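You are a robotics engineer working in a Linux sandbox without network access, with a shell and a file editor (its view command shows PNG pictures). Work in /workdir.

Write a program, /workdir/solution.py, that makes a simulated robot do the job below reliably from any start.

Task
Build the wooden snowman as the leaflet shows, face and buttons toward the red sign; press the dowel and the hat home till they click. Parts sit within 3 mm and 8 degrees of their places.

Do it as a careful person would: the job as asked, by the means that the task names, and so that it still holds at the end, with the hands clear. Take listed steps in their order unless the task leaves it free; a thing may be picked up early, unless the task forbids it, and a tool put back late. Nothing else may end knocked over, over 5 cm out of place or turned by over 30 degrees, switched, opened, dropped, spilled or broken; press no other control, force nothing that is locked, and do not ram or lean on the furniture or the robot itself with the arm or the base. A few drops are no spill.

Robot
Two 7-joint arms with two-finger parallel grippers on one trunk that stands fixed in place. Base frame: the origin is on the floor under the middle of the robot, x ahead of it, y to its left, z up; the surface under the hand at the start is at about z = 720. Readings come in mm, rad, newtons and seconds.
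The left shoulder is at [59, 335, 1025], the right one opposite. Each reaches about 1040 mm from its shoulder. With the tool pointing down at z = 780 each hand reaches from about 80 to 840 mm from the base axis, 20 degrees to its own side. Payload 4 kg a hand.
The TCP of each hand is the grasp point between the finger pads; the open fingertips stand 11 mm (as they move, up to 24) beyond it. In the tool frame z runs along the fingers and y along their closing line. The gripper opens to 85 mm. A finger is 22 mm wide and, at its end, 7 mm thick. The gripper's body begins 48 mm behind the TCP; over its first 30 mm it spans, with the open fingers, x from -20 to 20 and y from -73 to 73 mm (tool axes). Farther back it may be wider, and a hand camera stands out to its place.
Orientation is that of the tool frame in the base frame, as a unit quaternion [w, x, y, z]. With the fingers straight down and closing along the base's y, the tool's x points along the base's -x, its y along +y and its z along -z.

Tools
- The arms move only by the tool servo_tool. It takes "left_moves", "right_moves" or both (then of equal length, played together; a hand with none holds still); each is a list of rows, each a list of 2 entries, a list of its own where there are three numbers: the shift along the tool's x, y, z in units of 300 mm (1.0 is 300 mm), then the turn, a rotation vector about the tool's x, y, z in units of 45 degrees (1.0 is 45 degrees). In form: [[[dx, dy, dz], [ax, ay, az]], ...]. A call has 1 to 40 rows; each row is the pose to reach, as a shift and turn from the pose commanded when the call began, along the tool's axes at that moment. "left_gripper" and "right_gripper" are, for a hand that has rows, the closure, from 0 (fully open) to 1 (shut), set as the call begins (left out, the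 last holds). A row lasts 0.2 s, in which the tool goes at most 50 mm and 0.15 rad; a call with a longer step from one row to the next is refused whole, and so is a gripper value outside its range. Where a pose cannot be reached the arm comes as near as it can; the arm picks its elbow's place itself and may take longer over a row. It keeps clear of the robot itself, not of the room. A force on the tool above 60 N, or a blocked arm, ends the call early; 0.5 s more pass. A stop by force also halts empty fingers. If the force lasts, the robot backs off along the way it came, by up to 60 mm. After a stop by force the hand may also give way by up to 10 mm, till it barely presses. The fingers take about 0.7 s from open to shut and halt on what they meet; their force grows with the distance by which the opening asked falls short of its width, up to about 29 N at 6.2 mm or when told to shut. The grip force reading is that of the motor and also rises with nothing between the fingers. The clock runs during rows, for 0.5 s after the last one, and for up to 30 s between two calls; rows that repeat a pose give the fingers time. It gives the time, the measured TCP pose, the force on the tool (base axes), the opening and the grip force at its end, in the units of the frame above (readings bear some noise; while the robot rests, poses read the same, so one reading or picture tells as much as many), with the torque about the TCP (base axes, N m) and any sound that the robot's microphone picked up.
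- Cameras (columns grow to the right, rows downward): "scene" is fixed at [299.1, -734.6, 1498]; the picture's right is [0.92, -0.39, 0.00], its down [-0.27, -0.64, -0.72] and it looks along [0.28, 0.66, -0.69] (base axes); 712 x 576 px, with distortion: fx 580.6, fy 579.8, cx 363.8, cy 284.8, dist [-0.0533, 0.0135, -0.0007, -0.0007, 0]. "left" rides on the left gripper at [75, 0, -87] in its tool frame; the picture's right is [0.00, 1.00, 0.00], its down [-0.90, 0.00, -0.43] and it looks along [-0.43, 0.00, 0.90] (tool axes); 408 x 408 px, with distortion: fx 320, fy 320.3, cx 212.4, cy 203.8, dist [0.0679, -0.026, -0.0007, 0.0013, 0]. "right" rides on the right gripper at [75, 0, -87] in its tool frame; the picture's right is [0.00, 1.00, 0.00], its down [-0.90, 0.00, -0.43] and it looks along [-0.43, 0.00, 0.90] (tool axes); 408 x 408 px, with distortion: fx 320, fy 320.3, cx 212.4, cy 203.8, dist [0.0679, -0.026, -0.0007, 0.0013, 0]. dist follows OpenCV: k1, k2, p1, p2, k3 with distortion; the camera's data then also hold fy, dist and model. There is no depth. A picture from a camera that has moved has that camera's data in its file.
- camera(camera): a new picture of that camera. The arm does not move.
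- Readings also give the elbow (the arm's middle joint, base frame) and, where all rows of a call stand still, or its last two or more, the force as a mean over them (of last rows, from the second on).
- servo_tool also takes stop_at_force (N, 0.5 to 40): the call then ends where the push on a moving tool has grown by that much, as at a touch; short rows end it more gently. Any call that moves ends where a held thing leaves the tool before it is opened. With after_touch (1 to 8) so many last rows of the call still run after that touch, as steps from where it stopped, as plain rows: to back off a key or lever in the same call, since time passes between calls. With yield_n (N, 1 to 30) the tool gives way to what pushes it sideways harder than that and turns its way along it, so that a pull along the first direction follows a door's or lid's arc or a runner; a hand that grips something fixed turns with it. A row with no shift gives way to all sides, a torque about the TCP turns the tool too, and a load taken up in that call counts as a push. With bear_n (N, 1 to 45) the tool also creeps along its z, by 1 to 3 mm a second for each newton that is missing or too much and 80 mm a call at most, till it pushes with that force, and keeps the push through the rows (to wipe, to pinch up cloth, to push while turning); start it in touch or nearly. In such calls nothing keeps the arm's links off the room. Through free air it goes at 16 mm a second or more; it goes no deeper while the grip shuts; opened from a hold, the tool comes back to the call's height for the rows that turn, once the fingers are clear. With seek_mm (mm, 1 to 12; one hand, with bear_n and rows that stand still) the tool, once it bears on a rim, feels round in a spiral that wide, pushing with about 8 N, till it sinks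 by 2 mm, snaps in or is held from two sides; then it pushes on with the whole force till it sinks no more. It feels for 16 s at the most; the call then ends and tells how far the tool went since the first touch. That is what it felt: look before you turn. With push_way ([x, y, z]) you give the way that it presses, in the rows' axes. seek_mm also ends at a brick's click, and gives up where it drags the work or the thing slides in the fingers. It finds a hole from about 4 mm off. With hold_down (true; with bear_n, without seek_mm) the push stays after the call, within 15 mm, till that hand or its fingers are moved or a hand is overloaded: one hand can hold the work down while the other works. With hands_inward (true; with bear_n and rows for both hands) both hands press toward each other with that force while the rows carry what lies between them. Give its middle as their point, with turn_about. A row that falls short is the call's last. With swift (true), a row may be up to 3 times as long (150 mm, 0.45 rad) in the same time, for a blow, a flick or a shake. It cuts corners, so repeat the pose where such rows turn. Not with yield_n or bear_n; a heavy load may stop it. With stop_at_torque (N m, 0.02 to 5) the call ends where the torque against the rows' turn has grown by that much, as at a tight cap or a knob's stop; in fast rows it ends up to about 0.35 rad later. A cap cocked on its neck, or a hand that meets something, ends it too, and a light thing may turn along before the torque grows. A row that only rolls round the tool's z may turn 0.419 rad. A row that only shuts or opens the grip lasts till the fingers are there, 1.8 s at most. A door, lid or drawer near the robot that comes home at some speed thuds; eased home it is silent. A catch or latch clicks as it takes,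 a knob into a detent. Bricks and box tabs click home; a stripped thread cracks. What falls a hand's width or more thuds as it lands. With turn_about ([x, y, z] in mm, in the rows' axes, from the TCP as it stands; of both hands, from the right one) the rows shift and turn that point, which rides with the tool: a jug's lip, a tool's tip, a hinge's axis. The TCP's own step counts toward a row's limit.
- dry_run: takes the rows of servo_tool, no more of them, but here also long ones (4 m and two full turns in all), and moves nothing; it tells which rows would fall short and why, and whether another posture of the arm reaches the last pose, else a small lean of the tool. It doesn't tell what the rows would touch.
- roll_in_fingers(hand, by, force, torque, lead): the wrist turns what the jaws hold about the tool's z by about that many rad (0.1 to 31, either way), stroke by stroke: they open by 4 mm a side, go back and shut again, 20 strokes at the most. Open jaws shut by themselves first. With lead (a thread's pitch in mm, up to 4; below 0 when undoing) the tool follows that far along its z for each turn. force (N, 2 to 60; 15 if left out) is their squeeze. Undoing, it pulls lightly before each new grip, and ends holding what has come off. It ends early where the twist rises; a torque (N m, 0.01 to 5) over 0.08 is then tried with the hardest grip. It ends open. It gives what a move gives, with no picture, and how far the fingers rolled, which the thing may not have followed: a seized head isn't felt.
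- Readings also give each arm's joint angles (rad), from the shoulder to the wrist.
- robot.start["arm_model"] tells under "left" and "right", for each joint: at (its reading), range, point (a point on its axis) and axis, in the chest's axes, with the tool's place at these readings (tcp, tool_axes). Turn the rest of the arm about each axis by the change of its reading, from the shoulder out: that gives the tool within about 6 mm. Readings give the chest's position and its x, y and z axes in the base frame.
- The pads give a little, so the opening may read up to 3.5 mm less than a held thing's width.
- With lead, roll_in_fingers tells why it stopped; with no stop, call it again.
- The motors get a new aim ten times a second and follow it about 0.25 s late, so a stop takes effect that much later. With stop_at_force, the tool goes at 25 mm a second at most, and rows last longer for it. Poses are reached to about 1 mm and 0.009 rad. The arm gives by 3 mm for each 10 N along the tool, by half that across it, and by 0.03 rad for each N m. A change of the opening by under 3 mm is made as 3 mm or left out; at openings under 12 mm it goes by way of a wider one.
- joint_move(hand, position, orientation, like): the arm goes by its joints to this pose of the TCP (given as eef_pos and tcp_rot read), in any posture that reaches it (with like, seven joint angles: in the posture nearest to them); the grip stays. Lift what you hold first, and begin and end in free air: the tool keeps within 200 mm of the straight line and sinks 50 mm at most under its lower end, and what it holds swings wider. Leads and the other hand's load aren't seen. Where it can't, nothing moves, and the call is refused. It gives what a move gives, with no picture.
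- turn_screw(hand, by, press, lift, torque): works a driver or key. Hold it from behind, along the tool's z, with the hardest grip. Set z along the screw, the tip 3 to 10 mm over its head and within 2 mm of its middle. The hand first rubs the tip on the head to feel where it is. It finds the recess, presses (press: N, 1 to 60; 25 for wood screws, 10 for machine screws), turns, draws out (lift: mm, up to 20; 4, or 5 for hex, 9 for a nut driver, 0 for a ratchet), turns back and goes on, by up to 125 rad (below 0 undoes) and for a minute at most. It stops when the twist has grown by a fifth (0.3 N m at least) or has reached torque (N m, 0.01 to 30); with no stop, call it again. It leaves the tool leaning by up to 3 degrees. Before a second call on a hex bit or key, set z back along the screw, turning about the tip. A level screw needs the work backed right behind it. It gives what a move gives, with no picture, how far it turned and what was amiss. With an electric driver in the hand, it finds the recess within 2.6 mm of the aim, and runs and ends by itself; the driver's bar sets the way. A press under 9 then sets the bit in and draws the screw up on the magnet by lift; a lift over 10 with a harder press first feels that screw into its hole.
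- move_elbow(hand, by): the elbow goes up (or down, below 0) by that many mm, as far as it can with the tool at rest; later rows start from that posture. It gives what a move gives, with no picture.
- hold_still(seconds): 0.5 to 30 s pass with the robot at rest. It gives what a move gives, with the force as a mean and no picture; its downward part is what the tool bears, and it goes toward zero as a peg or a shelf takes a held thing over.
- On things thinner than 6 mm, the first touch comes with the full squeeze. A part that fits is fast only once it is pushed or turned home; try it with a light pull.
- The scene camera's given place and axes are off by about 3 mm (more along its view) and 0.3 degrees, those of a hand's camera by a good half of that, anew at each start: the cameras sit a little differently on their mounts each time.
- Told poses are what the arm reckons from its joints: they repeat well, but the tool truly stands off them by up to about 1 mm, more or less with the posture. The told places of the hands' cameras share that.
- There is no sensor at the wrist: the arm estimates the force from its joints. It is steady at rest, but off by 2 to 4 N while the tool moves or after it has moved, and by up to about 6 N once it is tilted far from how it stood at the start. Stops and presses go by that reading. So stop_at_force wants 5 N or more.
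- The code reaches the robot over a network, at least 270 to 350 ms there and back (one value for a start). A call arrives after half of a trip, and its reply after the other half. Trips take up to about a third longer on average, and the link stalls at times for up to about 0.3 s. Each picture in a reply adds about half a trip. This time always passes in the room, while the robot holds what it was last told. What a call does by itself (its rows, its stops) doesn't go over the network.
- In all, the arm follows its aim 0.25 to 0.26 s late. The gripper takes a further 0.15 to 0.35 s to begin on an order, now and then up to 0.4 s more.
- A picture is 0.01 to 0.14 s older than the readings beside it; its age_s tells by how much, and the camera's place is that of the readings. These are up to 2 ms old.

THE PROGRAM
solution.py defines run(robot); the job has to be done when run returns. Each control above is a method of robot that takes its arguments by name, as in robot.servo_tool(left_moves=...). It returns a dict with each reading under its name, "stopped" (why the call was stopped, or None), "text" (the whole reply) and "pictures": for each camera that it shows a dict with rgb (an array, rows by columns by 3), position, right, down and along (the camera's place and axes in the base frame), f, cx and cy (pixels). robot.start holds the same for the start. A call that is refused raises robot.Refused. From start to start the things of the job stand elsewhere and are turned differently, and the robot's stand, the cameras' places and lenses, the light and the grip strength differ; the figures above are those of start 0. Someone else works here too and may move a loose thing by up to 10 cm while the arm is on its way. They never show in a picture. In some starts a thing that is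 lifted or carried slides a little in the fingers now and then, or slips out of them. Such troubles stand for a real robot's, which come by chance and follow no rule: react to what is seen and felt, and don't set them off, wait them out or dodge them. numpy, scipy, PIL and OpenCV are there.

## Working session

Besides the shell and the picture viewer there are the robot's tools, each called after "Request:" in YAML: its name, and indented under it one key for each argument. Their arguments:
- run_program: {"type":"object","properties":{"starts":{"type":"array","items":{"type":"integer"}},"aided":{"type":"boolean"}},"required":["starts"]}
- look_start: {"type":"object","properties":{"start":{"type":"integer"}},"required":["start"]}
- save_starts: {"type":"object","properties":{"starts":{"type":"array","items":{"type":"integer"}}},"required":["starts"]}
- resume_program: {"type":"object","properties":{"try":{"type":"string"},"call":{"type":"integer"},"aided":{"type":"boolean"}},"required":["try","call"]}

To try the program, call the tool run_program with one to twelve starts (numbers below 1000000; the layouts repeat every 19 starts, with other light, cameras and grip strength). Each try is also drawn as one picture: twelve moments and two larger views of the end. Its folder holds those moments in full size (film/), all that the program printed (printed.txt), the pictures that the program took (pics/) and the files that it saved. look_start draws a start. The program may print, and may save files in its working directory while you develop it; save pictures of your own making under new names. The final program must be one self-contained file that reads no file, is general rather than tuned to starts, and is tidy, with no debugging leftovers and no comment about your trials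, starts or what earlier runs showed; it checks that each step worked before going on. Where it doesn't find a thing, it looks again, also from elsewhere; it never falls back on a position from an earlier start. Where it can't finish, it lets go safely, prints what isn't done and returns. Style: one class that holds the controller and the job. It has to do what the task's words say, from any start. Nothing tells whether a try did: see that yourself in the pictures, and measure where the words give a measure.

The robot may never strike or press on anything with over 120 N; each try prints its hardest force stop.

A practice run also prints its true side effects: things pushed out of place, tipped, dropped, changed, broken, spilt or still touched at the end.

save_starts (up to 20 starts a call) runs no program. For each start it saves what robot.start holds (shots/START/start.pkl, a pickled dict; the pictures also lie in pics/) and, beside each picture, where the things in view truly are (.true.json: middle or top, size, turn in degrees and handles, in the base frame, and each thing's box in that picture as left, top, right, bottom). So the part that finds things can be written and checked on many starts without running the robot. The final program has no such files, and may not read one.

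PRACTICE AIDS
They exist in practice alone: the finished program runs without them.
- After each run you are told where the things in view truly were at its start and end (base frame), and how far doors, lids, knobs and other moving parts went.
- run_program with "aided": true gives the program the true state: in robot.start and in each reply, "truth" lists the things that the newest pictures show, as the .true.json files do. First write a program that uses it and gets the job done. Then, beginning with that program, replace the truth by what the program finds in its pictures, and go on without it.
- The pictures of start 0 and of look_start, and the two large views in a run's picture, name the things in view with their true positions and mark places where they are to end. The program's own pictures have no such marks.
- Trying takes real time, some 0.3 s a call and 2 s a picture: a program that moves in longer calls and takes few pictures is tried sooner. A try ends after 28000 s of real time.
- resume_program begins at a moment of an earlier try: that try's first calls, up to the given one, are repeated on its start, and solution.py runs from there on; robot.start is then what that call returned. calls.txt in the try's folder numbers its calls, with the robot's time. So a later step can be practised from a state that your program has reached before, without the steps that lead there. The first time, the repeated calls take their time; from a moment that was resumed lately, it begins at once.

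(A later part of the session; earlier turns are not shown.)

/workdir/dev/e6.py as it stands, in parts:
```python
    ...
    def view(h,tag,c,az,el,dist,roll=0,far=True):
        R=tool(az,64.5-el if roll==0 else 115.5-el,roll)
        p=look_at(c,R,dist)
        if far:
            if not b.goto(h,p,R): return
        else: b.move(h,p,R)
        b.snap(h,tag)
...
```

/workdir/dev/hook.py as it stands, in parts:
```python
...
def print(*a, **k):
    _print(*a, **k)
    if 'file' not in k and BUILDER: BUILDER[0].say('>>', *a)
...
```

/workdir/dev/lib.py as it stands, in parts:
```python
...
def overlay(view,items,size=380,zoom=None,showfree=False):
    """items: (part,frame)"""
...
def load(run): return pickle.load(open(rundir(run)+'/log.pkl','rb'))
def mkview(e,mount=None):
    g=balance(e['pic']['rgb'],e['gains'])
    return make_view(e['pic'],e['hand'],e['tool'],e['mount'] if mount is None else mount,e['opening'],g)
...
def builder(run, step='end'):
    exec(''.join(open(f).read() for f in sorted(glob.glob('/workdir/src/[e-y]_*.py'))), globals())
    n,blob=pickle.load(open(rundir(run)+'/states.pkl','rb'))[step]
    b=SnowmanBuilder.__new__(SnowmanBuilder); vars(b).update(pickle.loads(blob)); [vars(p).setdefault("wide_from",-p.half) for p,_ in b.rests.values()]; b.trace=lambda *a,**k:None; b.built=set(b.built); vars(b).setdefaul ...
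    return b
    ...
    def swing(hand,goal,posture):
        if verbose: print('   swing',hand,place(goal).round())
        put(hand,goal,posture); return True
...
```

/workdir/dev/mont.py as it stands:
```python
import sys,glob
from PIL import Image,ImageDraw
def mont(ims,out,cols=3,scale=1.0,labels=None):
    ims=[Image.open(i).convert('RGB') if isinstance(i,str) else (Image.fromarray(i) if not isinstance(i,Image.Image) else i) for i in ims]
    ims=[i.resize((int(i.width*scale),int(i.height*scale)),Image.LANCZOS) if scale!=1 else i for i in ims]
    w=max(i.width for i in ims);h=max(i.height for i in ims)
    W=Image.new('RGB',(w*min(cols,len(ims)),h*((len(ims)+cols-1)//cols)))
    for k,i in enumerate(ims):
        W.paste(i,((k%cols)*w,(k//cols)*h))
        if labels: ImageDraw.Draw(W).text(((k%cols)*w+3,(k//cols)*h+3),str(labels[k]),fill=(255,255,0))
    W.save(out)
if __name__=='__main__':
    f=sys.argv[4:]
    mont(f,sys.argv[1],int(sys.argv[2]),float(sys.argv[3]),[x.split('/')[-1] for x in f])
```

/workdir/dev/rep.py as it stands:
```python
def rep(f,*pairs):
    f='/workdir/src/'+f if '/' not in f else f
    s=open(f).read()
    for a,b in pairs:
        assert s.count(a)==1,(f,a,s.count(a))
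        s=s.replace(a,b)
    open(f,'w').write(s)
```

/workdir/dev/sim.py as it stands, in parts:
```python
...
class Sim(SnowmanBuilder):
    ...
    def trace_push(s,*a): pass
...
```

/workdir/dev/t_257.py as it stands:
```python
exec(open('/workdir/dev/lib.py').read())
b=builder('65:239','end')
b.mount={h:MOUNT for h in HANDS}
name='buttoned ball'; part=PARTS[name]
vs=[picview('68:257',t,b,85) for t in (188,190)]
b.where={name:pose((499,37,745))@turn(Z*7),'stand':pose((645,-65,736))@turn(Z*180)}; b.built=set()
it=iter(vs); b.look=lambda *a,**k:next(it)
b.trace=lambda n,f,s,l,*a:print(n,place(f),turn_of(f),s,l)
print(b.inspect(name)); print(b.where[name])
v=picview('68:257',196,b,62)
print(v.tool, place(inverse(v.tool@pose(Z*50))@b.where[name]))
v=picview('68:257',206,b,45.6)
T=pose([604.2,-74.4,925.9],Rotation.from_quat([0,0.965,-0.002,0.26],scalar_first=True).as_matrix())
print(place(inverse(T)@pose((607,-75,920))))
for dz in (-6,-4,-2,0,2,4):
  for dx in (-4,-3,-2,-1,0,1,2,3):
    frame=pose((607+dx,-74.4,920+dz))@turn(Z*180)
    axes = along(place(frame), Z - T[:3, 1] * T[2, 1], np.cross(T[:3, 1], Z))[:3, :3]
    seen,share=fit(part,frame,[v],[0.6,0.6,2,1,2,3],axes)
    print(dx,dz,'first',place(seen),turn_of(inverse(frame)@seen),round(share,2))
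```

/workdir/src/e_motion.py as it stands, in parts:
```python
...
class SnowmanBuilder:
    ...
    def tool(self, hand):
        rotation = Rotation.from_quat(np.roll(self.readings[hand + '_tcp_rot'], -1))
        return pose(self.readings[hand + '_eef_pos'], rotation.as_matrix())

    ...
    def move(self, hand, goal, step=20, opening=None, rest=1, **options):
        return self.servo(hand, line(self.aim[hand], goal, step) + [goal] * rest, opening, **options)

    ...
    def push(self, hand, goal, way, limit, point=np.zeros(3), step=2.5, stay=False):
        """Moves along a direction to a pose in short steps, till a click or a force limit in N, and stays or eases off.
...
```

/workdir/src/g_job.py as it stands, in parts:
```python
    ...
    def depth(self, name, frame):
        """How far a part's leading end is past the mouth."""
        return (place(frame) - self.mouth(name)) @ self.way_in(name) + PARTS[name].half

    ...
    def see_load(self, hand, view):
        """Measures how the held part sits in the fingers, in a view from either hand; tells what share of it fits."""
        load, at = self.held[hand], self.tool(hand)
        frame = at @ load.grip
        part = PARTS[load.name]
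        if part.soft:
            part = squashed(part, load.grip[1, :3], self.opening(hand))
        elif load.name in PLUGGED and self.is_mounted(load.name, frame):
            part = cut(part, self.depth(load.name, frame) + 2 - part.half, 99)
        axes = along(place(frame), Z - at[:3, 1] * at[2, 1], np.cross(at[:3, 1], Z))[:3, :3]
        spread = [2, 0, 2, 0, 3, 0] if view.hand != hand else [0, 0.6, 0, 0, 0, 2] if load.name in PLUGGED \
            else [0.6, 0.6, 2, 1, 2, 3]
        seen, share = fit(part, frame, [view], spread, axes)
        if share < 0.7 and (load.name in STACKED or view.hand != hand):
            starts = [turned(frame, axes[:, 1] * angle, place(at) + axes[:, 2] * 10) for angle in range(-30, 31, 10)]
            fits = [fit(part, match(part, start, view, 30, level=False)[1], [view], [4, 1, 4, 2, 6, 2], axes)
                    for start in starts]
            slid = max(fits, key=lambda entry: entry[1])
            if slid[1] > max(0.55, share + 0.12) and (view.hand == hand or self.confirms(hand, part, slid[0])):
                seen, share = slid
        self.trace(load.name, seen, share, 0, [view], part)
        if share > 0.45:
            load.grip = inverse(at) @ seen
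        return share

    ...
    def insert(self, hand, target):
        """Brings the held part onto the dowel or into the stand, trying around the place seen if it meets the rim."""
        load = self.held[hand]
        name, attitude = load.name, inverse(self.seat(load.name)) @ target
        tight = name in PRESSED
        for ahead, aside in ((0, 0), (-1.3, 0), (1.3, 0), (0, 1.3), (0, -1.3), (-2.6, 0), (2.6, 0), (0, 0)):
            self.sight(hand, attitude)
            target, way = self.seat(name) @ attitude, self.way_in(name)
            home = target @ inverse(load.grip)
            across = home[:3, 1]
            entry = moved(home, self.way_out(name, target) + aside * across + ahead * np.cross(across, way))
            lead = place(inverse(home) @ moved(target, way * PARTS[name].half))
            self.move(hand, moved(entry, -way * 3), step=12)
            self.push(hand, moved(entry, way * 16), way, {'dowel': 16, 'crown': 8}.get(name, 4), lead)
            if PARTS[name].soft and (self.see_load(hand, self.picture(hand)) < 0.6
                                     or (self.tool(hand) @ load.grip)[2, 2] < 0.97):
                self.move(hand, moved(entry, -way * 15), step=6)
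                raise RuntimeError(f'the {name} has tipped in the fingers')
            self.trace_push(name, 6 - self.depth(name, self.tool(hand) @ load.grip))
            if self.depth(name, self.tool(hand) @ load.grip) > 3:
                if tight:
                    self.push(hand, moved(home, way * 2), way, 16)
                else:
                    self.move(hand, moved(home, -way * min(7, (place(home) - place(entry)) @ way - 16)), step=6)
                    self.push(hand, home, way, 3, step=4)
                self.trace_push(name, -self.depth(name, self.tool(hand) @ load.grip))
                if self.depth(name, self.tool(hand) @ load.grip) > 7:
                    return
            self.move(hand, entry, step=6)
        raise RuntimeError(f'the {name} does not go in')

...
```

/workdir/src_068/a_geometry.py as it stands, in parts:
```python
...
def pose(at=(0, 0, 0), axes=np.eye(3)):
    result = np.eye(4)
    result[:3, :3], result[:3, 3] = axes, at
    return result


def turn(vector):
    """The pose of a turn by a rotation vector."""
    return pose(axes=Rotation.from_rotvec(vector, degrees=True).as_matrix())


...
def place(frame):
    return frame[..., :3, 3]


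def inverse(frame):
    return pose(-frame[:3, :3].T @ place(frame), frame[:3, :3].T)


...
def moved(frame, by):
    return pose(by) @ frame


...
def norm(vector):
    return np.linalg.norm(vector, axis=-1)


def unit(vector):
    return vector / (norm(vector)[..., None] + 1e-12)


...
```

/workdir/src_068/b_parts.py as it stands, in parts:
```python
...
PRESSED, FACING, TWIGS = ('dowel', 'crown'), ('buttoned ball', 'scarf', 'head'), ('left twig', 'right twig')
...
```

```bash
cd /workdir && cat >> dev/t_257.py <<'E'
ims=[]
for dx,dz in ((1,-4),(0,-4)):
    frame=pose((607+dx,-74.4,920+dz))@turn(Z*180)
    seen,share=fit(part,frame,[v],[0.6,0.6,2,1,2,3],axes)
    ims.append(overlay(v,[(part,seen)],500,showfree=True))
mont(ims,'/tmp/m.png',2)
E
python dev/t_257.py >/dev/null; for n in "buttoned ball" "large ball" head; do python dev/t_load.py "$n" 5 6 2>&1 | tail -8; done
```

```text
  return _methods._mean(a, axis=axis, dtype=dtype,
numpy/_core/_methods.py:144: RuntimeWarning: invalid value encountered in scalar divide
  ret = ret.dtype.type(ret / rcount)
Traceback (most recent call last):
  File "/workdir/dev/t_load.py", line 17, in <module>
    a=np.array(out); print(len(a),'median xy new/old, z new/old, share new/old',np.median(a,0).round(2),'min share',a[:,4:].min(0))
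                                                                                                                    ~^^^^^^
IndexError: too many indices for array: array is 1-dimensional, but 2 were indexed
  return _methods._mean(a, axis=axis, dtype=dtype,
numpy/_core/_methods.py:144: RuntimeWarning: invalid value encountered in scalar divide
  ret = ret.dtype.type(ret / rcount)
Traceback (most recent call last):
  File "/workdir/dev/t_load.py", line 17, in <module>
    a=np.array(out); print(len(a),'median xy new/old, z new/old, share new/old',np.median(a,0).round(2),'min share',a[:,4:].min(0))
                                                                                                                    ~^^^^^^
IndexError: too many indices for array: array is 1-dimensional, but 2 were indexed
  return _methods._mean(a, axis=axis, dtype=dtype,
numpy/_core/_methods.py:144: RuntimeWarning: invalid value encountered in scalar divide
  ret = ret.dtype.type(ret / rcount)
Traceback (most recent call last):
  File "/workdir/dev/t_load.py", line 17, in <module>
    a=np.array(out); print(len(a),'median xy new/old, z new/old, share new/old',np.median(a,0).round(2),'min share',a[:,4:].min(0))
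                                                                                                                    ~^^^^^^
IndexError: too many indices for array: array is 1-dimensional, but 2 were indexed
```

View /tmp/m.png

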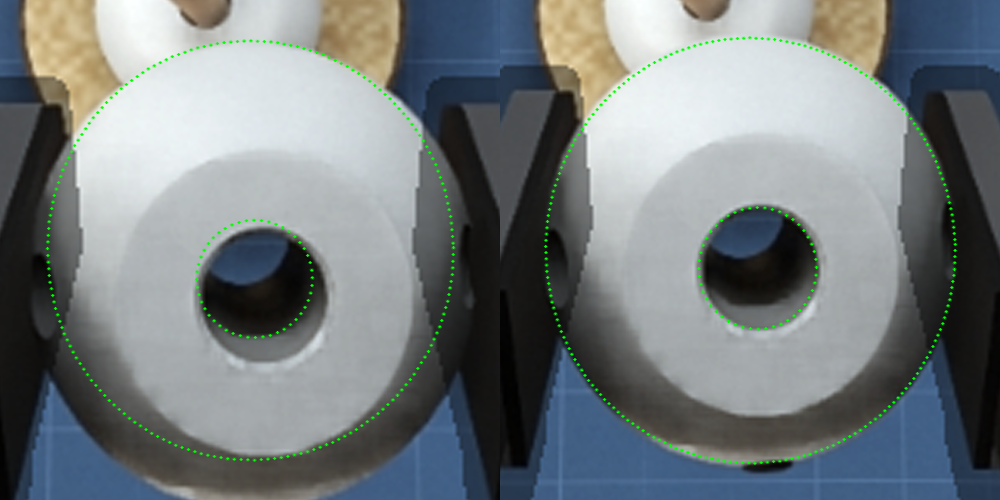

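```bash
cd /workdir && ls runs/*/log.pkl | sed 's/runs.//; s/_.*//' | uniq -c | tr '\n' ' '; cat dev/hook.py
```

```text
      1 002       1 003       1 004       1 005       1 006       1 007       1 008      11 009       1 010       1 011       1 012       1 013       1 014       1 015       1 016       1 017       1 018       6 019       1 021       1 022       1 023       1 024       1 025       1 026       1 027       1 028       1 029       1 030       1 031       1 032       1 033       1 034       1 035       1 036       1 037       1 038       6 039       1 040      12 041      12 042       1 043       1 044       1 045      12 046      12 047       1 048       1 049       1 050       5 052       6 053       4 054      12 055       1 056       1 058       1 059       1 060      12 061       1 063       2 064       1 065       1 066       1 067 

# ================= DEV HOOK =================
import pickle, time, traceback, sys
np.set_printoptions(suppress=True, linewidth=200, precision=2)
class Spy:
    def __init__(s, robot):
        s._r = robot; s.start = robot.start; s.Refused = robot.Refused; s.n = 0; s.truth = robot.start.get('truth'); s.pic = None; s.calls = []
    def __getattr__(s, name):
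        f = getattr(s._r, name)
        def g(**k):
            s.n += 1
            try: r = f(**k)
            except s.Refused as e:
                print('   REFUSED', name, str(e)[:200]); raise
            if 'truth' in r and name == 'camera': s.truth = r['truth']
            if name == 'camera': s.pic = r['pictures'][k['camera']]
            else:
                extra = [l for l in r['text'].split('\n') if 'short' in l or not l.startswith(('left', 'right', 'chest', 'clock', 'stopped', 'truth'))]
                if extra or r['stopped']: BUILDER[0].say('   CALL', name, r['stopped'], [e[:200] for e in extra])
            s.calls.append((s.n, name, {a: (len(b) if a.endswith('moves') else b) for a, b in k.items()}, BUILDER[0].aim.copy(), sys._getframe(3).f_code.co_name, {a: b for a, b in r.items() if a not in ('pictures', 'text', 'truth')}))
            return r
        return g
TRUE={'large ball':'large ball','buttoned ball':'buttoned ball','scarf':'felt scarf','head':'snowman head','brim':'hat brim','nose':'carrot nose','dowel':'long dowel','crown':'hat crown','stand':'log stand','left twig':'twig arm','right twig':'twig arm'}
class Dev(SnowmanBuilder):
    def __init__(s, robot):
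        s.log = []; s.tag = ''; s.out = open('trace.txt', 'w'); s.states = {}
        super().__init__(robot)
    def say(s, *a):
        print(f"[{s.robot.n} {s.readings['clock']:.0f}s]", *a, file=s.out, flush=True)
    def picture(s, hand):
        v = super().picture(hand)
        f = sys._getframe(1); tag = s.tag or (f.f_back if f.f_code.co_name == 'look' else f).f_code.co_name
        s.log.append(dict(tag=tag, n=s.robot.n, hand=hand, pic=s.robot.pic, tool=v.tool, mount=s.mount[hand], opening=s.opening(hand), gains=s.gains[hand], truth=s.robot.truth, where=dict(s.where), built=list(s.built), held={h: l and dict(vars(l)) for h, l in s.held.items()}, joints=s.joints(hand), fits=[]))
        v.log = s.log[-1]
        return v
    def true(s, name):
        return [t for t in (s.robot.truth or []) if name in t['name']]
    def trace(s, name, frame, share, lead, views, model=None):
        views[-1].log['fits'].append((name, frame, share, vars(model) if model else None))
        T = sorted(s.true(TRUE[name]), key=lambda t: norm(np.array(t['centre']) - place(frame)))
        tr = ''
        if T:
            t = T[0]; c = np.array(t['centre'], float) - (Z * 7 if name == 'stand' else 0)
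            yaw = bearing(frame[:3, 2]) if name in PLUGGED else bearing(frame[:3, 0]) + 90
            tr = f"err {(place(frame) - c).round(1)} yaw {wrapped(yaw - t['yaw']):.1f} truetilt {t['tilt']}"
        s.say(sys._getframe(1).f_code.co_name, name, views[-1].hand[0], len(views), place(frame).round(1), f"az {bearing(frame[:3, 0]):.1f} tilt {math.degrees(math.acos(np.clip(frame[2, 2], -1, 1))):.1f} share {share:.2f} lead {lead:.1f}", tr)
    def trace_push(s, name, short):
        s.say('  pushed', name, f'short {short:.1f} clicks {len(s.home)}')
    def trace_plan(s, name, p):
        d = lambda T: f"az {bearing(T[:3, 2]):.0f} tilt {math.degrees(math.acos(np.clip(-T[2, 2], -1, 1))):.0f} camaz {bearing(T[:3, 0]):.0f}"
        s.say('PLAN', name, p.hand, f'cost {p.cost:.0f}', 'pick', d(s.where[name] @ inverse(p.grip)), 'put', d(p.target @ inverse(p.grip)), place(p.target).round(), f'yaw {bearing(p.target[:3, 0]):.0f}', 'grip', place(p.grip).round(1))
    def do_step(s, name):
        s.states[name + "'" * sum(k.rstrip("'") == name for k in s.states)] = (s.robot.n, pickle.dumps({k: v for k, v in vars(s).items() if k not in ('robot', 'log', 'out', 'states', 'tag')}))
        s.say('=== STEP', name)
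        ok = super().do_step(name)
        s.say('=== DONE' if ok else '=== FAILED', name)
        s.dump()
        return ok
    @contextlib.contextmanager
    def attempt(s, what):
        with super().attempt(what):
            try: yield
            except RuntimeError: raise
            except LookupError as e:
                if type(e) is not LookupError: s.say('>> BUG', traceback.format_exc())
                else: s.say('   at', [f.name for f in traceback.extract_tb(e.__traceback__)][1:])
                raise
            except Exception:
                s.say('>> BUG', traceback.format_exc()); raise
    def dump(s):
        s.states['end'] = (s.robot.n, pickle.dumps({k: v for k, v in vars(s).items() if k not in ('robot', 'log', 'out', 'states', 'tag')}))
        pickle.dump(s.log, open('log.pkl', 'wb')); pickle.dump(s.robot.calls, open('calls.pkl', 'wb')); pickle.dump(s.states, open('states.pkl', 'wb'))
_print = print
def print(*a, **k):
    _print(*a, **k)
    if 'file' not in k and BUILDER: BUILDER[0].say('>>', *a)
BUILDER = []
def make(robot, state=None):
    if state is None: b = Dev(Spy(robot))
    else:
        import base64
        b = Dev.__new__(Dev); b.robot = Spy(robot); b.log = []; b.tag = ''; b.out = open('trace.txt', 'w'); b.states = {}
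        vars(b).update(pickle.loads(base64.b64decode(state)))
        b.built = set(b.built); vars(b).setdefault('home', vars(b).get('snapped')); vars(b).setdefault('tried', []); vars(b).setdefault('prodded', set()); vars(b).__setitem__('handled', b.handled if isinstance(vars(b).get('handled'), list) else ['x']); [vars(p).setdefault('wide_from', -p.half) for p, _ in b.rests.values()]
    BUILDER[:] = [b]
    return b
```

```bash
cd /workdir && nproc && cat > dev/t_load2.py <<'E'
# t_load2.py name : see_load in the own camera from disturbed priors
import os; os.environ['OMP_NUM_THREADS']='1'; os.environ['OPENBLAS_NUM_THREADS']='1'
exec(open('/workdir/dev/lib.py').read())
cv2.setNumThreads(1)
from multiprocessing import Pool
names=sys.argv[1].split(',')
dirs=[x for r in (46,47,52,53,54,55,61) for x in sorted(glob.glob(f'/workdir/runs/0{r}_*'))]
def work(d):
    L=load(d); b=builder(d,'end'); out=[]; rng=np.random.default_rng(int(d.split('start')[1]))
    for e in L:
        h=e['hand']; l=e['held'][h]
        if not l or l['name'] not in names or not e['fits'] or e['fits'][0][0]!=l['name']: continue
        name=l['name']; old=e['fits'][0]
        b.where=dict(e['where']); b.built=set(e['built']); b.tool=lambda _:e['tool']; b.opening=lambda _:e['opening']
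        v=mkview(e); prior=e['tool']@l['grip']
        fwd=np.cross(e['tool'][:3,1],Z); fwd=unit(fwd)
        for k in range(7):
            P=prior if k==0 else moved(prior,fwd*rng.uniform(-2.5,2.5)+Z*rng.uniform(-4,4))
            b.held={h:Record(**{**l,'grip':inverse(e['tool'])@P}),OTHER[h]:None}
            t0=time.time(); s=b.see_load(h,v); T=e['tool']@b.held[h].grip
            dd=place(T)-place(old[1])
            out.append((name,d[-12:],e['n'],k,norm(dd[:2]),dd[2],norm(swing(T[:3,2],old[1][:3,2])),s,old[2],(place(old[1])-place(prior))[2],time.time()-t0))
    return out
if __name__=='__main__':
    R=sum(Pool(int(os.cpu_count())).map(work,dirs),[])
    for name in names:
        r=[x for x in R if x[0]==name]; a=np.array([x[3:] for x in r]); z=a[a[:,0]==0]
        bad=(a[:,1]>1.2)|(abs(a[:,2])>4)|(a[:,3]>4)
        print(name,len(a),'bad',bad.sum(),'of them accepted',(bad&(a[:,4]>0.45)).sum(),'bad shares',np.percentile(a[bad,4],[10,50,90]) if bad.any() else '', '| undisturbed bad',(bad&(a[:,0]==0)).sum(),'share pct',np.percentile(z[:,4],[0,5,50]),'dz vs prior',np.percentile(z[:,6],[5,50,95]),'time',a[:,7].mean().round(2))
        if '-v' in sys.argv:
            for x,bb in zip(r,bad):
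                if bb: print('   ',x[1:4],np.round(x[4:9],2))
E
time python dev/t_load2.py "large ball,buttoned ball,head,brim,crown,dowel,scarf"
```

```text
2
large ball 399 bad 5 of them accepted 2 bad shares [0.36 0.41 0.56] | undisturbed bad 0 share pct [0.8  0.93 0.99] dz vs prior [-0.54  0.03  0.71] time 0.02
buttoned ball 378 bad 8 of them accepted 8 bad shares [0.55 0.61 0.71] | undisturbed bad 0 share pct [0.88 0.9  0.95] dz vs prior [-0.84 -0.31  0.44] time 0.02
head 392 bad 42 of them accepted 40 bad shares [0.73 0.92 0.99] | undisturbed bad 0 share pct [0.73 0.82 0.94] dz vs prior [-0.28  0.23  1.09] time 0.02
brim 357 bad 64 of them accepted 64 bad shares [0.77 0.82 0.89] | undisturbed bad 0 share pct [0.71 0.76 0.82] dz vs prior [-0.31  0.24  2.33] time 0.02
crown 518 bad 175 of them accepted 175 bad shares [0.86 0.97 1.  ] | undisturbed bad 9 share pct [0.81 0.91 0.99] dz vs prior [-0.39  0.24  2.52] time 0.03
dowel 399 bad 127 of them accepted 127 bad shares [0.81 0.94 0.99] | undisturbed bad 0 share pct [0.69 0.78 0.94] dz vs prior [-0.79  0.2   1.12] time 0.02
scarf 1057 bad 241 of them accepted 210 bad shares [0.2  0.79 0.89] | undisturbed bad 1 share pct [0.12 0.65 0.82] dz vs prior [-1.01  0.15  1.82] time 0.04
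real	0m56.136s
user	1m44.831s
sys	0m2.869s
```

```bash
cd /workdir && sed -i 's/fwd\*rng.uniform(-2.5,2.5)+Z\*rng.uniform(-4,4)/fwd*rng.uniform(-4,4)+Z*rng.uniform(-7,7)/; s/bad=(a\[:,1\]>1.2)|(abs(a\[:,2\])>4)|(a\[:,3\]>4)/bad=(a[:,1]>2.6)|(abs(a[:,2])>5)|(a[:,3]>7)/' dev/t_load2.py && python dev/t_load2.py "large ball,buttoned ball,head,brim,crown,dowel,scarf" | cut -c1-110
python - <<'E'
exec(open('/workdir/dev/rep.py').read())
rep('g_job.py',("""        seen, share = fit(part, frame, [view], spread, axes)
        if share < 0.7 and (load.name in STACKED or view.hand != hand):
""","""        seen, share = fit(part, frame, [view], spread, axes)
        if share < 0.85 and load.name in STACKED:
            starts = [moved(frame, axes @ [ahead, 0, up]) for ahead in (-3, 0, 3) for up in (-5, 0, 5)]
            slid = max((fit(part, start, [view], spread, axes) for start in starts), key=lambda entry: entry[1])
            if slid[1] > share + 0.1:
                seen, share = slid
        if share < 0.7 and (load.name in STACKED or view.hand != hand):
"""))
E
echo; python dev/t_load2.py "large ball,buttoned ball,head,brim,crown,dowel,scarf" | cut -c1-210
```

```text
large ball 399 bad 36 of them accepted 21 bad shares [0.23 0.58 0.8 ] | undisturbed bad 0 share pct [0.8  0.93
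buttoned ball 378 bad 56 of them accepted 46 bad shares [0.29 0.58 0.71] | undisturbed bad 0 share pct [0.88 0
head 392 bad 28 of them accepted 13 bad shares [0.17 0.37 0.75] | undisturbed bad 0 share pct [0.73 0.82 0.94]
brim 357 bad 11 of them accepted 11 bad shares [0.71 0.76 0.81] | undisturbed bad 0 share pct [0.71 0.76 0.82]
crown 518 bad 140 of them accepted 140 bad shares [0.92 0.99 1.  ] | undisturbed bad 8 share pct [0.81 0.91 0.
dowel 399 bad 139 of them accepted 139 bad shares [0.75 0.88 0.98] | undisturbed bad 0 share pct [0.69 0.78 0.
scarf 1057 bad 87 of them accepted 63 bad shares [0.15 0.73 0.83] | undisturbed bad 0 share pct [0.12 0.65 0.8

large ball 399 bad 0 of them accepted 0 bad shares  | undisturbed bad 0 share pct [0.8  0.93 0.99] dz vs prior [-0.54  0.03  0.71] time 0.05
buttoned ball 378 bad 0 of them accepted 0 bad shares  | undisturbed bad 0 share pct [0.88 0.9  0.95] dz vs prior [-0.84 -0.31  0.44] time 0.06
head 392 bad 2 of them accepted 2 bad shares [0.77 0.81 0.85] | undisturbed bad 0 share pct [0.73 0.83 0.95] dz vs prior [-0.28  0.23  1.09] time 0.08
brim 357 bad 6 of them accepted 6 bad shares [0.7  0.76 0.82] | undisturbed bad 0 share pct [0.76 0.76 0.82] dz vs prior [-0.31  0.24  2.33] time 0.12
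crown 518 bad 62 of them accepted 62 bad shares [0.86 0.96 1.  ] | undisturbed bad 8 share pct [0.86 0.91 0.99] dz vs prior [-0.39  0.24  2.52] time 0.06
dowel 399 bad 127 of them accepted 127 bad shares [0.79 0.89 0.98] | undisturbed bad 1 share pct [0.71 0.81 0.94] dz vs prior [-0.79  0.2   1.12] time 0.04
scarf 1057 bad 77 of them accepted 53 bad shares [0.15 0.69 0.83] | undisturbed bad 2 share pct [0.12 0.63 0.82] dz vs prior [-1.01  0.15  1.82] time 0.19
```

```bash
cd /workdir && python dev/t_load2.py "dowel,scarf,crown" -v | grep ", 0) " | cut -c1-150; grep -h "see_load crown" runs/0{46,47,52,53,54,55,61}_*/trace.txt | awk '{print}' | head -5
```

```text
    ('061_start228', 98, 0) [3.22 1.07 3.2  0.82 0.69]
    ('053_start206', 83, 0) [ 1.99 -6.38  9.02  0.6   0.59]
    ('/053_start39', 276, 0) [3.31 4.74 2.87 0.65 0.71]
    ('/047_start56', 318, 0) [ 4.08 -3.97  2.62  1.    1.  ]
    ('/047_start56', 329, 0) [ 3.54 -3.63  3.01  0.96  0.82]
    ('/047_start56', 340, 0) [ 3.98 -4.07  2.7   0.96  0.78]
    ('/047_start56', 351, 0) [ 3.95 -3.83  2.45  0.93  0.76]
    ('/047_start56', 362, 0) [ 3.45 -3.37  1.37  0.92  0.82]
    ('/047_start56', 373, 0) [ 3.56 -3.55  1.36  0.86  0.83]
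    ('/047_start56', 386, 0) [ 3.59 -3.53  1.66  0.96  0.71]
    ('/047_start56', 397, 0) [ 4.09 -3.71  2.4   0.93  0.87]
[287 594s] see_load crown r 1 [606.4 -52.7 931.2] az -119.7 tilt 1.1 share 0.98 lead 0.0 err [0.4 1.3 0.2] yaw 147.3 truetilt 0
[306 641s] see_load crown r 1 [621.4 -64.5 930.9] az -150.3 tilt 1.2 share 1.00 lead 0.0 err [ 0.4 -0.5  0.9] yaw 133.7 truetilt 0
[343 724s] see_load crown r 1 [ 645.9 -127.1  931.1] az 30.4 tilt 1.2 share 1.00 lead 0.0 err [-0.1 -0.1  0.1] yaw -148.6 truetilt 0
[309 642s] see_load crown r 1 [ 658.4 -140.2  931.5] az 119.8 tilt 0.9 share 0.95 lead 0.0 err [ 1.4 -1.2  0.5] yaw -99.2 truetilt 1
[322 659s] see_load crown r 1 [ 660.3 -140.   930.7] az 119.8 tilt 0.4 share 0.88 lead 0.0 err [ 1.3 -1.  -0.3] yaw -99.2 truetilt 1
```

```bash
cd /workdir && grep -h "^\[\(31[0-9]\|32[0-9]\|33[0-9]\|39[0-9]\|40[0-9]\) " runs/047_start56/trace.txt | cut -c1-150 | head -30; grep -h "^\[\(9[0-9]\|10[0-9]\|11[0-9]\) " runs/061_start228/trace.txt | cut -c1-150 | head -12;  grep -h "^\[\(27[0-9]\|28[0-9]\|29[0-9]\) " runs/053_start39/trace.txt | cut -c1-150 | head
```

```text
[311 586s] take crown r 1 [ 675.4 -496.3  739. ] az -1.3 tilt 0.0 share 0.96 lead 0.0 err [-1.6 -0.3  0. ] yaw 118.7 truetilt 0
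[318 599s] see_load crown r 1 [ 628.7 -109.6  928. ] az -149.8 tilt 3.9 share 1.00 lead 0.0 err [-1.3 -6.6  7. ] yaw 125.2 truetilt 11
[318 599s] see_host stand r 1 [ 643.4 -115.6  736. ] az -179.8 tilt 0.0 share 1.00 lead 0.0 err [-0.6 -0.6  0. ] yaw 0.2 truetilt 0
[318 599s] see_host dowel r 1 [ 643.8 -116.2  810. ] az 0.5 tilt 0.5 share 0.96 lead 0.0 err [-0.2 -1.2 -0. ] yaw 0.5 truetilt 0
[326 610s]   pushed crown short 11.6 clicks 1
[329 612s] see_load crown r 1 [ 606.7 -103.9  913.9] az -149.6 tilt 1.8 share 0.82 lead 0.0 err [-1.3 -5.9  6.9] yaw 125.4 truetilt 17
[329 612s] see_host stand r 1 [ 643.3 -115.6  736. ] az -179.8 tilt 0.0 share 1.00 lead 0.0 err [-0.7 -0.6  0. ] yaw 0.2 truetilt 0
[329 612s] see_host dowel r 1 [ 641.9 -116.9  810. ] az 0.0 tilt 0.1 share 0.97 lead 0.0 err [-1.1 -0.9  0. ] yaw 0.0 truetilt 1
[337 623s]   pushed crown short 10.6 clicks 1
[394 691s]   pushed crown short 10.3 clicks 1
[397 694s] see_load crown r 1 [ 662.6 -107.6  910.8] az -149.9 tilt 1.4 share 0.87 lead 0.0 err [-2.4 -5.6  5.8] yaw 127.1 truetilt 14
[397 694s] see_host stand r 1 [ 643.3 -116.4  736. ] az -179.8 tilt 0.0 share 1.00 lead 0.0 err [-0.7 -0.4  0. ] yaw 0.2 truetilt 0
[397 694s] see_host dowel r 1 [ 641.3 -118.8  810. ] az -0.0 tilt 2.0 share 0.97 lead 0.0 err [-0.7 -0.8 -0. ] yaw -0.0 truetilt 2
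[405 704s]   pushed crown short 10.0 clicks 1
[406 706s] >> crown: the crown does not go in
[408 710s] see_load crown r 1 [538.4  23.8 759.8] az -120.3 tilt 2.6 share 0.92 lead 0.0 err [-0.6 -2.2  1.8] yaw 126.7 truetilt 15
[90 174s] >>    REFUSED joint_move it found no way there; nothing moved
[96 189s] >> dowel: cannot see the stand with its sign
[98 193s] see_load dowel r 1 [579.3 -79.  827.7] az 59.9 tilt 1.3 share 0.69 lead 0.0 err [1.3 5.  1.7] yaw -93.1 truetilt 4
[276 569s] see_load scarf r 1 [480.9 140.3 757.7] az -120.1 tilt 5.3 share 0.71 lead 0.0 err [ 0.9 -5.7 -0.3] yaw 0.9 truetilt 7
```

```bash
cd /workdir && python - <<'E'
exec(open('/workdir/dev/rep.py').read())
rep('g_job.py',("""            if self.depth(name, self.tool(hand) @ load.grip) > 3:
                if tight:
                    self.push(hand, moved(home, way * 2), way, 16)
                else:
                    self.move(hand, moved(home, -way * min(7, (place(home) - place(entry)) @ way - 16)), step=6)
                    self.push(hand, home, way, 3, step=4)
                self.trace_push(name, -self.depth(name, self.tool(hand) @ load.grip))
                if self.depth(name, self.tool(hand) @ load.grip) > 7:
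                    return
""","""            entered = self.depth(name, self.tool(hand) @ load.grip) > 3
            if entered and name in PRESSED:
                self.push(hand, moved(home, way * 2), way, 16)
                self.trace_push(name, -self.depth(name, self.tool(hand) @ load.grip))
                if self.depth(name, self.tool(hand) @ load.grip) > 7:
                    return
            elif entered and self.push(hand, moved(entry, way * 25), way, 10, lead, step=4) < 4:
                self.move(hand, moved(home, -way * min(7, (place(home) - place(entry)) @ way - 25)), step=6)
                self.push(hand, home, way, 3, step=4)
                self.trace_push(name, -self.depth(name, self.tool(hand) @ load.grip))
                return
"""),("""        tight = name in PRESSED
""",""))
E
sed -n '/def insert/,/does not go in/p' src/g_job.py; sed -n 1,110p src/b_parts.py
```

```text
    def insert(self, hand, target):
        """Brings the held part onto the dowel or into the stand, trying around the place seen if it meets the rim."""
        load = self.held[hand]
        name, attitude = load.name, inverse(self.seat(load.name)) @ target
        for ahead, aside in ((0, 0), (-1.3, 0), (1.3, 0), (0, 1.3), (0, -1.3), (-2.6, 0), (2.6, 0), (0, 0)):
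            self.sight(hand, attitude)
            target, way = self.seat(name) @ attitude, self.way_in(name)
            home = target @ inverse(load.grip)
            across = home[:3, 1]
            entry = moved(home, self.way_out(name, target) + aside * across + ahead * np.cross(across, way))
            lead = place(inverse(home) @ moved(target, way * PARTS[name].half))
            self.move(hand, moved(entry, -way * 3), step=12)
            self.push(hand, moved(entry, way * 16), way, {'dowel': 16, 'crown': 8}.get(name, 4), lead)
            if PARTS[name].soft and (self.see_load(hand, self.picture(hand)) < 0.6
                                     or (self.tool(hand) @ load.grip)[2, 2] < 0.97):
                self.move(hand, moved(entry, -way * 15), step=6)
                raise RuntimeError(f'the {name} has tipped in the fingers')
            self.trace_push(name, 6 - self.depth(name, self.tool(hand) @ load.grip))
            entered = self.depth(name, self.tool(hand) @ load.grip) > 3
            if entered and name in PRESSED:
                self.push(hand, moved(home, way * 2), way, 16)
                self.trace_push(name, -self.depth(name, self.tool(hand) @ load.grip))
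                if self.depth(name, self.tool(hand) @ load.grip) > 7:
                    return
            elif entered and self.push(hand, moved(entry, way * 25), way, 10, lead, step=4) < 4:
                self.move(hand, moved(home, -way * min(7, (place(home) - place(entry)) @ way - 25)), step=6)
                self.push(hand, home, way, 3, step=4)
                self.trace_push(name, -self.depth(name, self.tool(hand) @ load.grip))
                return
            self.move(hand, entry, step=6)
        raise RuntimeError(f'the {name} does not go in')


# ---------------------------------------------------------------- the kit's parts

RING = np.array([heading(a) for a in np.arange(0, 360, 7.5)])
TABLE, BOARD = 720.0, 726.0
LEAFLET_HALF, LEAFLET_SLANT = 210.0, 26.0
ARM_ELEVATION, TAILS, TAILS_WIDTH = 25.0, -145.0, 20.5
SIGN_AT = along((44, 0, 17), Y)
WITHIN_REACH = np.array([520, 0, BOARD])


def lathe(*profile):
    """Points of a convex body of revolution with these (z, radius) rings."""
    return np.concatenate([RING * radius + Z * z for z, radius in profile])


def rod(radius, start, end, chamfer):
    return lathe((start, radius - chamfer), (start + chamfer, radius), (end - chamfer, radius),
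                 (end, radius - chamfer))


def box(frame, *half):
    return carried(frame, np.array(list(itertools.product((-1, 1), repeat=3))) * half)


def mark(at, normal, radius):
    """A round dark place on a surface: a hole or a dot of paint."""
    return Record(frame=along(at, normal), radius=radius)


def dot(ball_radius, azimuth, elevation, radius):
    way = heading(azimuth, elevation)
    return mark(way * math.sqrt(ball_radius ** 2 - radius ** 2), way, radius)


def bore(half, radius):
    return [mark(Z * half, Z, radius), mark(-Z * half, -Z, radius)]


def shape(colour, radius, half, solids, marks=(), **traits):
    """A part's model. girth bounds it about its axis from wide_from on; raised is its middle's height on its rest;
    a soft part is held at a width, a round one may sit at any turn about its axis, a reversible one either way up.
    It counts as seen when the share `sure` of its outline fits."""
    usual = dict(girth=radius, wide_from=-half, width=2 * radius, raised=None, soft=False, round=False,
                 reversible=False, shown=(-math.inf, math.inf), sure=0.5)
    return Record(colour=colour, radius=radius, half=half, solids=solids, marks=marks, **{**usual, **traits})


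def ball(radius, half, dots):
    rings = [(z, math.sqrt(radius ** 2 - z ** 2)) for z in half * np.sin(np.linspace(-1, 1, 17)) / math.sin(1)]
    return shape('white', radius, half, [lathe(*rings)], bore(half, 5.65) + [dot(radius, *spot) for spot in dots],
                 round=not dots, reversible=not dots)


def twig():
    branches = [carried(along(Z * 19, (0, side * 10.5, 8)), rod(1.9, 0, 13.2, 0.4)) for side in (1, -1)]
    return shape('brown', 3.25, 32, [rod(3.25, -32.3, 31.3, 0.8)] + branches, girth=11, wide_from=17, raised=16,
                 sure=0.68)


def scarf():
    ring = lathe(*[(4 * math.sin(a), 16 + 4 * math.cos(a)) for a in np.linspace(-1.5, 1.5, 11)])
    tails = [box(turn(Z * (TAILS + a)) @ pose(X * 22), 8, 3.5, 2) for a in (13, -13)]
    return shape('red', 20, 4, [ring] + tails, bore(4, 5.5), soft=True, width=36.5)


def cut(part, low, high):
    """The stretch of a part that shows between two places on its axis."""
    solids = [np.clip(solid, (-math.inf, -math.inf, low), (math.inf, math.inf, high)) for solid in part.solids]
    return Record(**{**vars(part), 'solids': solids, 'shown': (low + 0.1, high - 0.1)})


def squashed(part, way, width):
    """A soft part as it looks when it is squeezed to a width along a direction of its own."""
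    squeeze = pose(axes=np.eye(3) + (width / (2 * part.radius) - 1) * np.outer(way, way))
    return Record(**{**vars(part), 'solids': [carried(squeeze, solid) for solid in part.solids],
                     'marks': [Record(frame=squeeze @ spot.frame, radius=spot.radius) for spot in part.marks]})


PARTS = {
    'stand': shape('wood', 52, 10, [lathe((10, 50.5))], [mark(Z * 10, Z, 5.2)]),
    'sign': shape('red', 7.2, 24, [box(pose(), 1.5, 7, 24)]),
    'dowel': shape('wood', 4.85, 78, [rod(4.85, -78, 78, 1)], round=True, reversible=True),
    'large ball': ball(28, 23, []),
    'buttoned ball': ball(23, 19, [(90, ARM_ELEVATION, 3.7), (-90, ARM_ELEVATION, 3.7),
                                   (0, 24, 2.5), (0, 0, 2.5), (0, -24, 2.5)]),
    'scarf': scarf(),
    'head': ball(19, 16, [(0, 0, 3.5), (24, 25, 2.0), (-24, 25, 2.0), (37, -20, 1.3), (-37, -20, 1.3),
                          (19, -32, 1.3), (-19, -32, 1.3), (0, -35, 1.3)]),
    'brim': shape('dark', 23, 2.5, [rod(23, -2.5, 2.5, 0.5)], bore(2.5, 6), raised=11.5, round=True, reversible=True),
    'crown': shape('dark and green', 14.8, 13, [lathe((-13, 14.7), (12, 14.5), (13, 13.5))], round=True, sure=0.6),
    'nose': shape('orange', 5.5, 20, [lathe((-8.3, 5.5), (4.5, 5.5), (20.5, 1.5)), rod(3.2, -19.4, -7, 0.8)],
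                  raised=16, sure=0.7),
    'left twig': twig(),
    'right twig': twig(),
}
STANDING_DOWEL, DOWEL_TOP = cut(PARTS['dowel'], -48, 80), cut(PARTS['dowel'], 58, 80)

# The leaflet's steps: the height of each stacked part over the stand's middle, and for each plugged part its host,
# the direction of its socket and how far its middle lies from the host's.
STACKED = {'dowel': 74, 'large ball': 33, 'buttoned ball': 75, 'scarf': 98, 'head': 118, 'brim': 136.5, 'crown': 152}
PLUGGED = {'nose': ('head', heading(0), 27), 'left twig': ('buttoned ball', heading(-90, ARM_ELEVATION), 40),
           'right twig': ('buttoned ball', heading(90, ARM_ELEVATION), 40)}
STEPS = [*STACKED, *PLUGGED]
HOSTS = {**dict.fromkeys(STACKED, 'dowel'), 'dowel': 'stand', **{name: entry[0] for name, entry in PLUGGED.items()}}
PRESSED, FACING, TWIGS = ('dowel', 'crown'), ('buttoned ball', 'scarf', 'head'), ('left twig', 'right twig')
SOCKET_DEPTH = 13.0

# The cost of a grip that may lose its part; any detour is better.
```

```bash
cd /workdir && cat > dev/near.py <<'E'
# near.py run:start x y z r : pictures of a final run whose camera looks at a point from near
import sys,glob,json,numpy as np
r,s=sys.argv[1].split(':'); d=glob.glob(f'/workdir/runs/{int(r):03d}_start{s}')[0]; p=np.array(list(map(float,sys.argv[2:5]))); R=float(sys.argv[5])
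for f in sorted(glob.glob(d+'/pics/*.json'),key=lambda f:int(f.split('/')[-1].split('_')[0])):
    if 'true' in f: continue
    c=json.load(open(f)); v=p-np.array(c['position']); n=np.linalg.norm(v)
    if n<R and v@np.array(c['along'])/n>0.85: print(f[:-4]+'png',end=' ')
E
F=$(python dev/near.py 68:253 535 305 742 220); echo $F | tr ' ' '\n' | wc -l; python dev/mont.py /tmp/m.png 4 0.8 $F
```

```text
9
```

View /tmp/m.png

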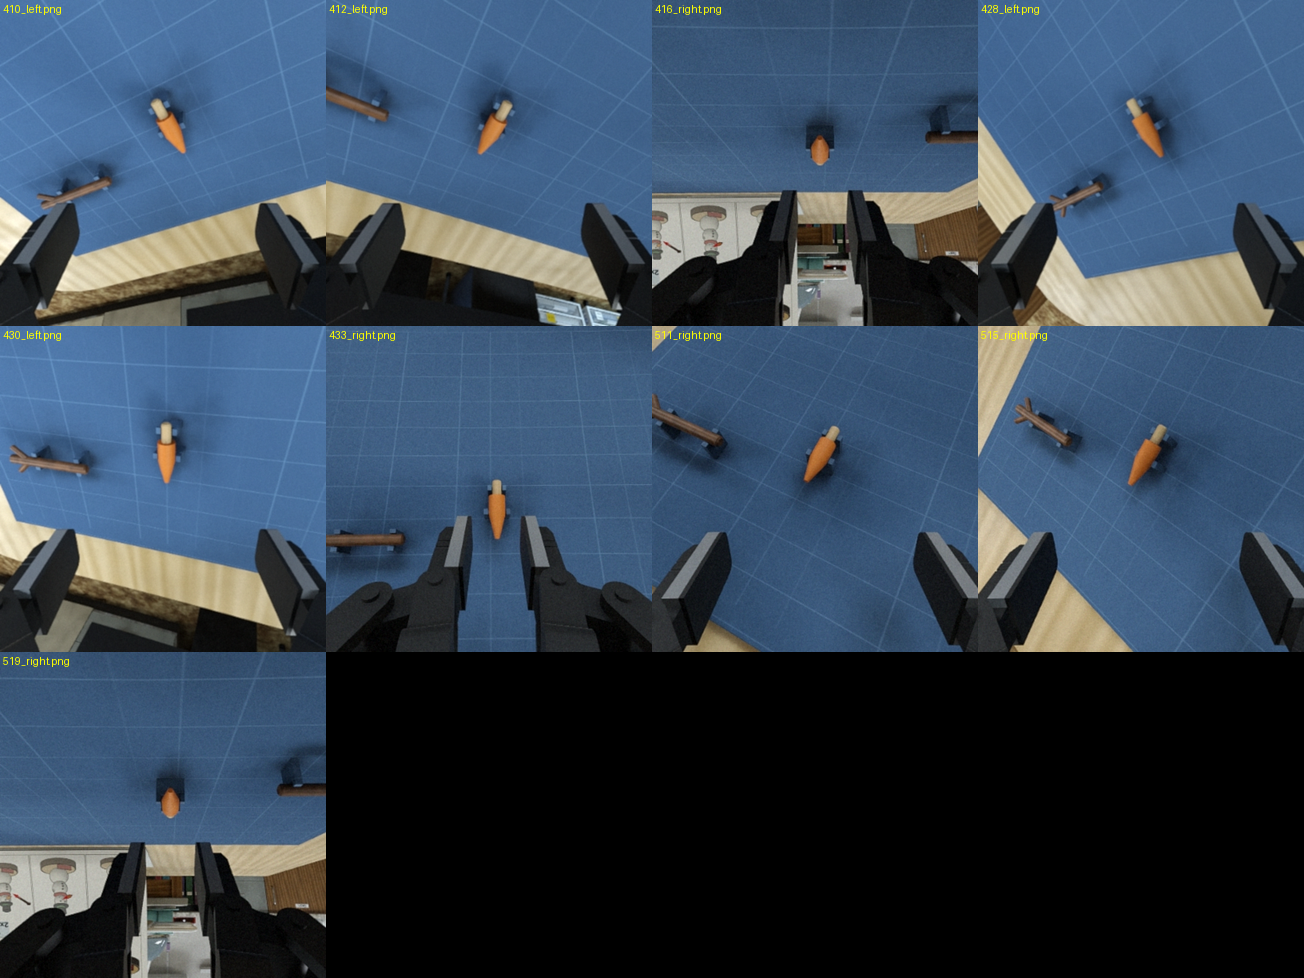

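```bash
cd /workdir && P=runs/068_start253/pics; F=$(ls $P/*.png | awk -F/ '{split($NF,a,"_"); if (a[1]+0>=416 && a[1]+0<=540) print}'); echo $F | tr ' ' '\n' | wc -l; python dev/mont.py /tmp/m.png 6 0.5 $F; sed -n 110,205p src/b_parts.py
```

```text
11
# The cost of a grip that may lose its part; any detour is better.
SHAKY = 1000

# How far a part that has a front may be turned before it is set right.
LEEWAY = {'buttoned ball': 2.5, 'scarf': 4, 'head': 3}

# What the kit's parts rest on at first, as cylinders along each part: radius, half length and height of the middle.
RESTS = {'dowel': (12.5, 15, 15), 'brim': (18, 4.5, 4.5), 'nose': (11, 18, 8), **dict.fromkeys(TWIGS, (8, 27, 10))}


def distance_from(part, frame, points):
    """How far points lie outside the cylinders, or the ball, that hold a part."""
    local = (points - place(frame)) @ frame[:3, :3]
    out, up = norm(local[..., :2]), local[..., 2]
    gap = np.minimum(*(np.hypot(np.maximum(out - radius, 0), up - np.clip(up, low, part.half))
                       for radius, low in ((part.radius, -part.half), (part.girth, part.wide_from))))
    return np.maximum(gap, norm(local) - part.radius) if part.colour == 'white' else gap


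def balls_of(part, frame):
    """Balls (x, y, z, radius) that cover a part."""
    size = min(part.girth, part.half)
    centres = RING[::6] * (part.girth - size) if part.girth > part.half else \
        np.outer(np.linspace(-1, 1, 9) * (part.half - size), Z)
    return np.column_stack([carried(frame, centres), np.full(len(centres), size)])


def solids_of(part, frame):
    return [carried(frame, solid) for solid in part.solids]


def underside(part, frame):
    """The height of a part's lowest point."""
    return min(solid[:, 2].min() for solid in solids_of(part, frame))


def restings(name):
    """The ways in which a part may rest over the origin, the usual one first: (model, poses)."""
    part = PARTS[name]
    standing = [pose(Z * (BOARD + part.half))]

    def lying(height, yaws, slope=0):
        return [along(Z * (BOARD + height), heading(yaw, slope), Z) for yaw in yaws]
    if name in PLUGGED:
        leaning = [frame for slope in (-33, 33) for frame in lying(part.raised, range(0, 360, 10), slope)]
        return [(part, lying(height, range(0, 360, 10))) for height in (part.raised, part.radius)] + [(part, leaning)]
    return {'dowel': [(STANDING_DOWEL, standing), (part, lying(part.radius, range(0, 180, 4)))],
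            'scarf': [(part, [standing[0] @ turn(Z * yaw) for yaw in range(0, 360, 15)])],
            'brim': [(part, [pose(Z * (BOARD + PARTS['brim'].raised))]), (part, standing)],
            'crown': [(part, standing), (part, lying(part.radius, range(0, 180, 15)))]}.get(name, [(part, standing)])


def righted(name, frame):
    """Of the poses in which a part looks the same, the one whose z, or for a plugged part whose x, is most up."""
    if name == 'nose' or name in ('dowel', 'crown') and abs(frame[2, 2]) < 0.5:
        return along(place(frame), frame[:3, 2], Z)
    if name in PLUGGED:
        return frame if frame[2, 0] > 0 else frame @ turn(Z * 180)
    if frame[2, 2] < 0 and (PARTS[name].reversible or name == 'scarf'):
        return frame @ turn(heading(TAILS) * 180)
    return frame


def holds(name, on_rest, under_head):
    """The ways to take a part: (pose of the fingertips' middle in its frame, how far short of it they may stay, cost).

    A plugged part is taken with a corner of the fingertips between the posts of its rest. The nose shoots out of
    a grip on its cone, so it goes into the head only from the board, where the pads can lie flat on its thick end.
    Under the head the scarf is taken by its tails."""
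    def by_corner(at, below, tilt, roll, azimuth=0):
        return along((-below, 0, at), X, -Z) @ tool((0, 0, 0), azimuth, tilt, roll) @ pose(X * (11 if roll else -11))
    if name == 'nose':
        flat = [] if on_rest else [(by_corner(19.5, 5.5, tilt, 0), 2.5, 6 * tilt) for tilt in (0, 3)]
        return flat + [(by_corner(-6, 4.5, 45, roll, azimuth), 1.5, 20) for roll in (0, 180) for azimuth in (0, 180)]
    if name in TWIGS:
        return [(by_corner(6.3 - 3.5 * math.tan(math.radians(tilt)), 3.5, tilt, 180), 2.5, abs(tilt - 62))
                for tilt in (57, 62, 66)] + [(by_corner(4, 3.5, 0, roll), 2.5, 20) for roll in (0, 180)]
    if under_head:
        return [(tool(heading(TAILS) * 22.5 - Z * 2.5, TAILS + 180, tilt, roll) @ pose(X * (-11 if roll else 11)), 1,
                 abs(tilt - 10) + roll / 10) for tilt in (0, 5, 10, 17) for roll in (0, 180)]
    azimuths, aside = range(0, 360, 15), 5 if name in ('scarf', 'brim') else 0
    ways = [(0, tilt, 10) for tilt in range(0, 181, 15)]
    if name == 'scarf':
        azimuths = [TAILS + a + b for a in (0, 180) for b in range(-30, 31, 10)]
        ways = [(0, tilt, 10) for tilt in (0, 5, 10, 15)]
    elif name == 'dowel':
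        ways = [(66, tilt, 10) for tilt in (0, 15, 30)] + [(-20, 60, 16), (-20, 75, 13), (-20, 90, 10)]
    return [(tool(Z * at, azimuth, tilt, roll) @ pose((np.sign(tilt) * (aside if roll else -aside), 0, 12)), spare,
             0.3 * min(tilt, 180 - tilt) + 10 * (roll == 0) + SHAKY * (name == 'scarf' and tilt > 5))
            for azimuth in azimuths for at, tilt, spare in ways for roll in (180, 0)]


def touches(point):
    """Tool poses that touch a point from above with the tips of the shut fingers, and their tilts."""
    return [(tool(point, azimuth, tilt, 180) @ pose((11 if tilt else 0, 0, -fingertip(0))), tilt)
            for azimuth in range(0, 360, 15) for tilt in (0, 10, 20, 30, 45, 60)]
```

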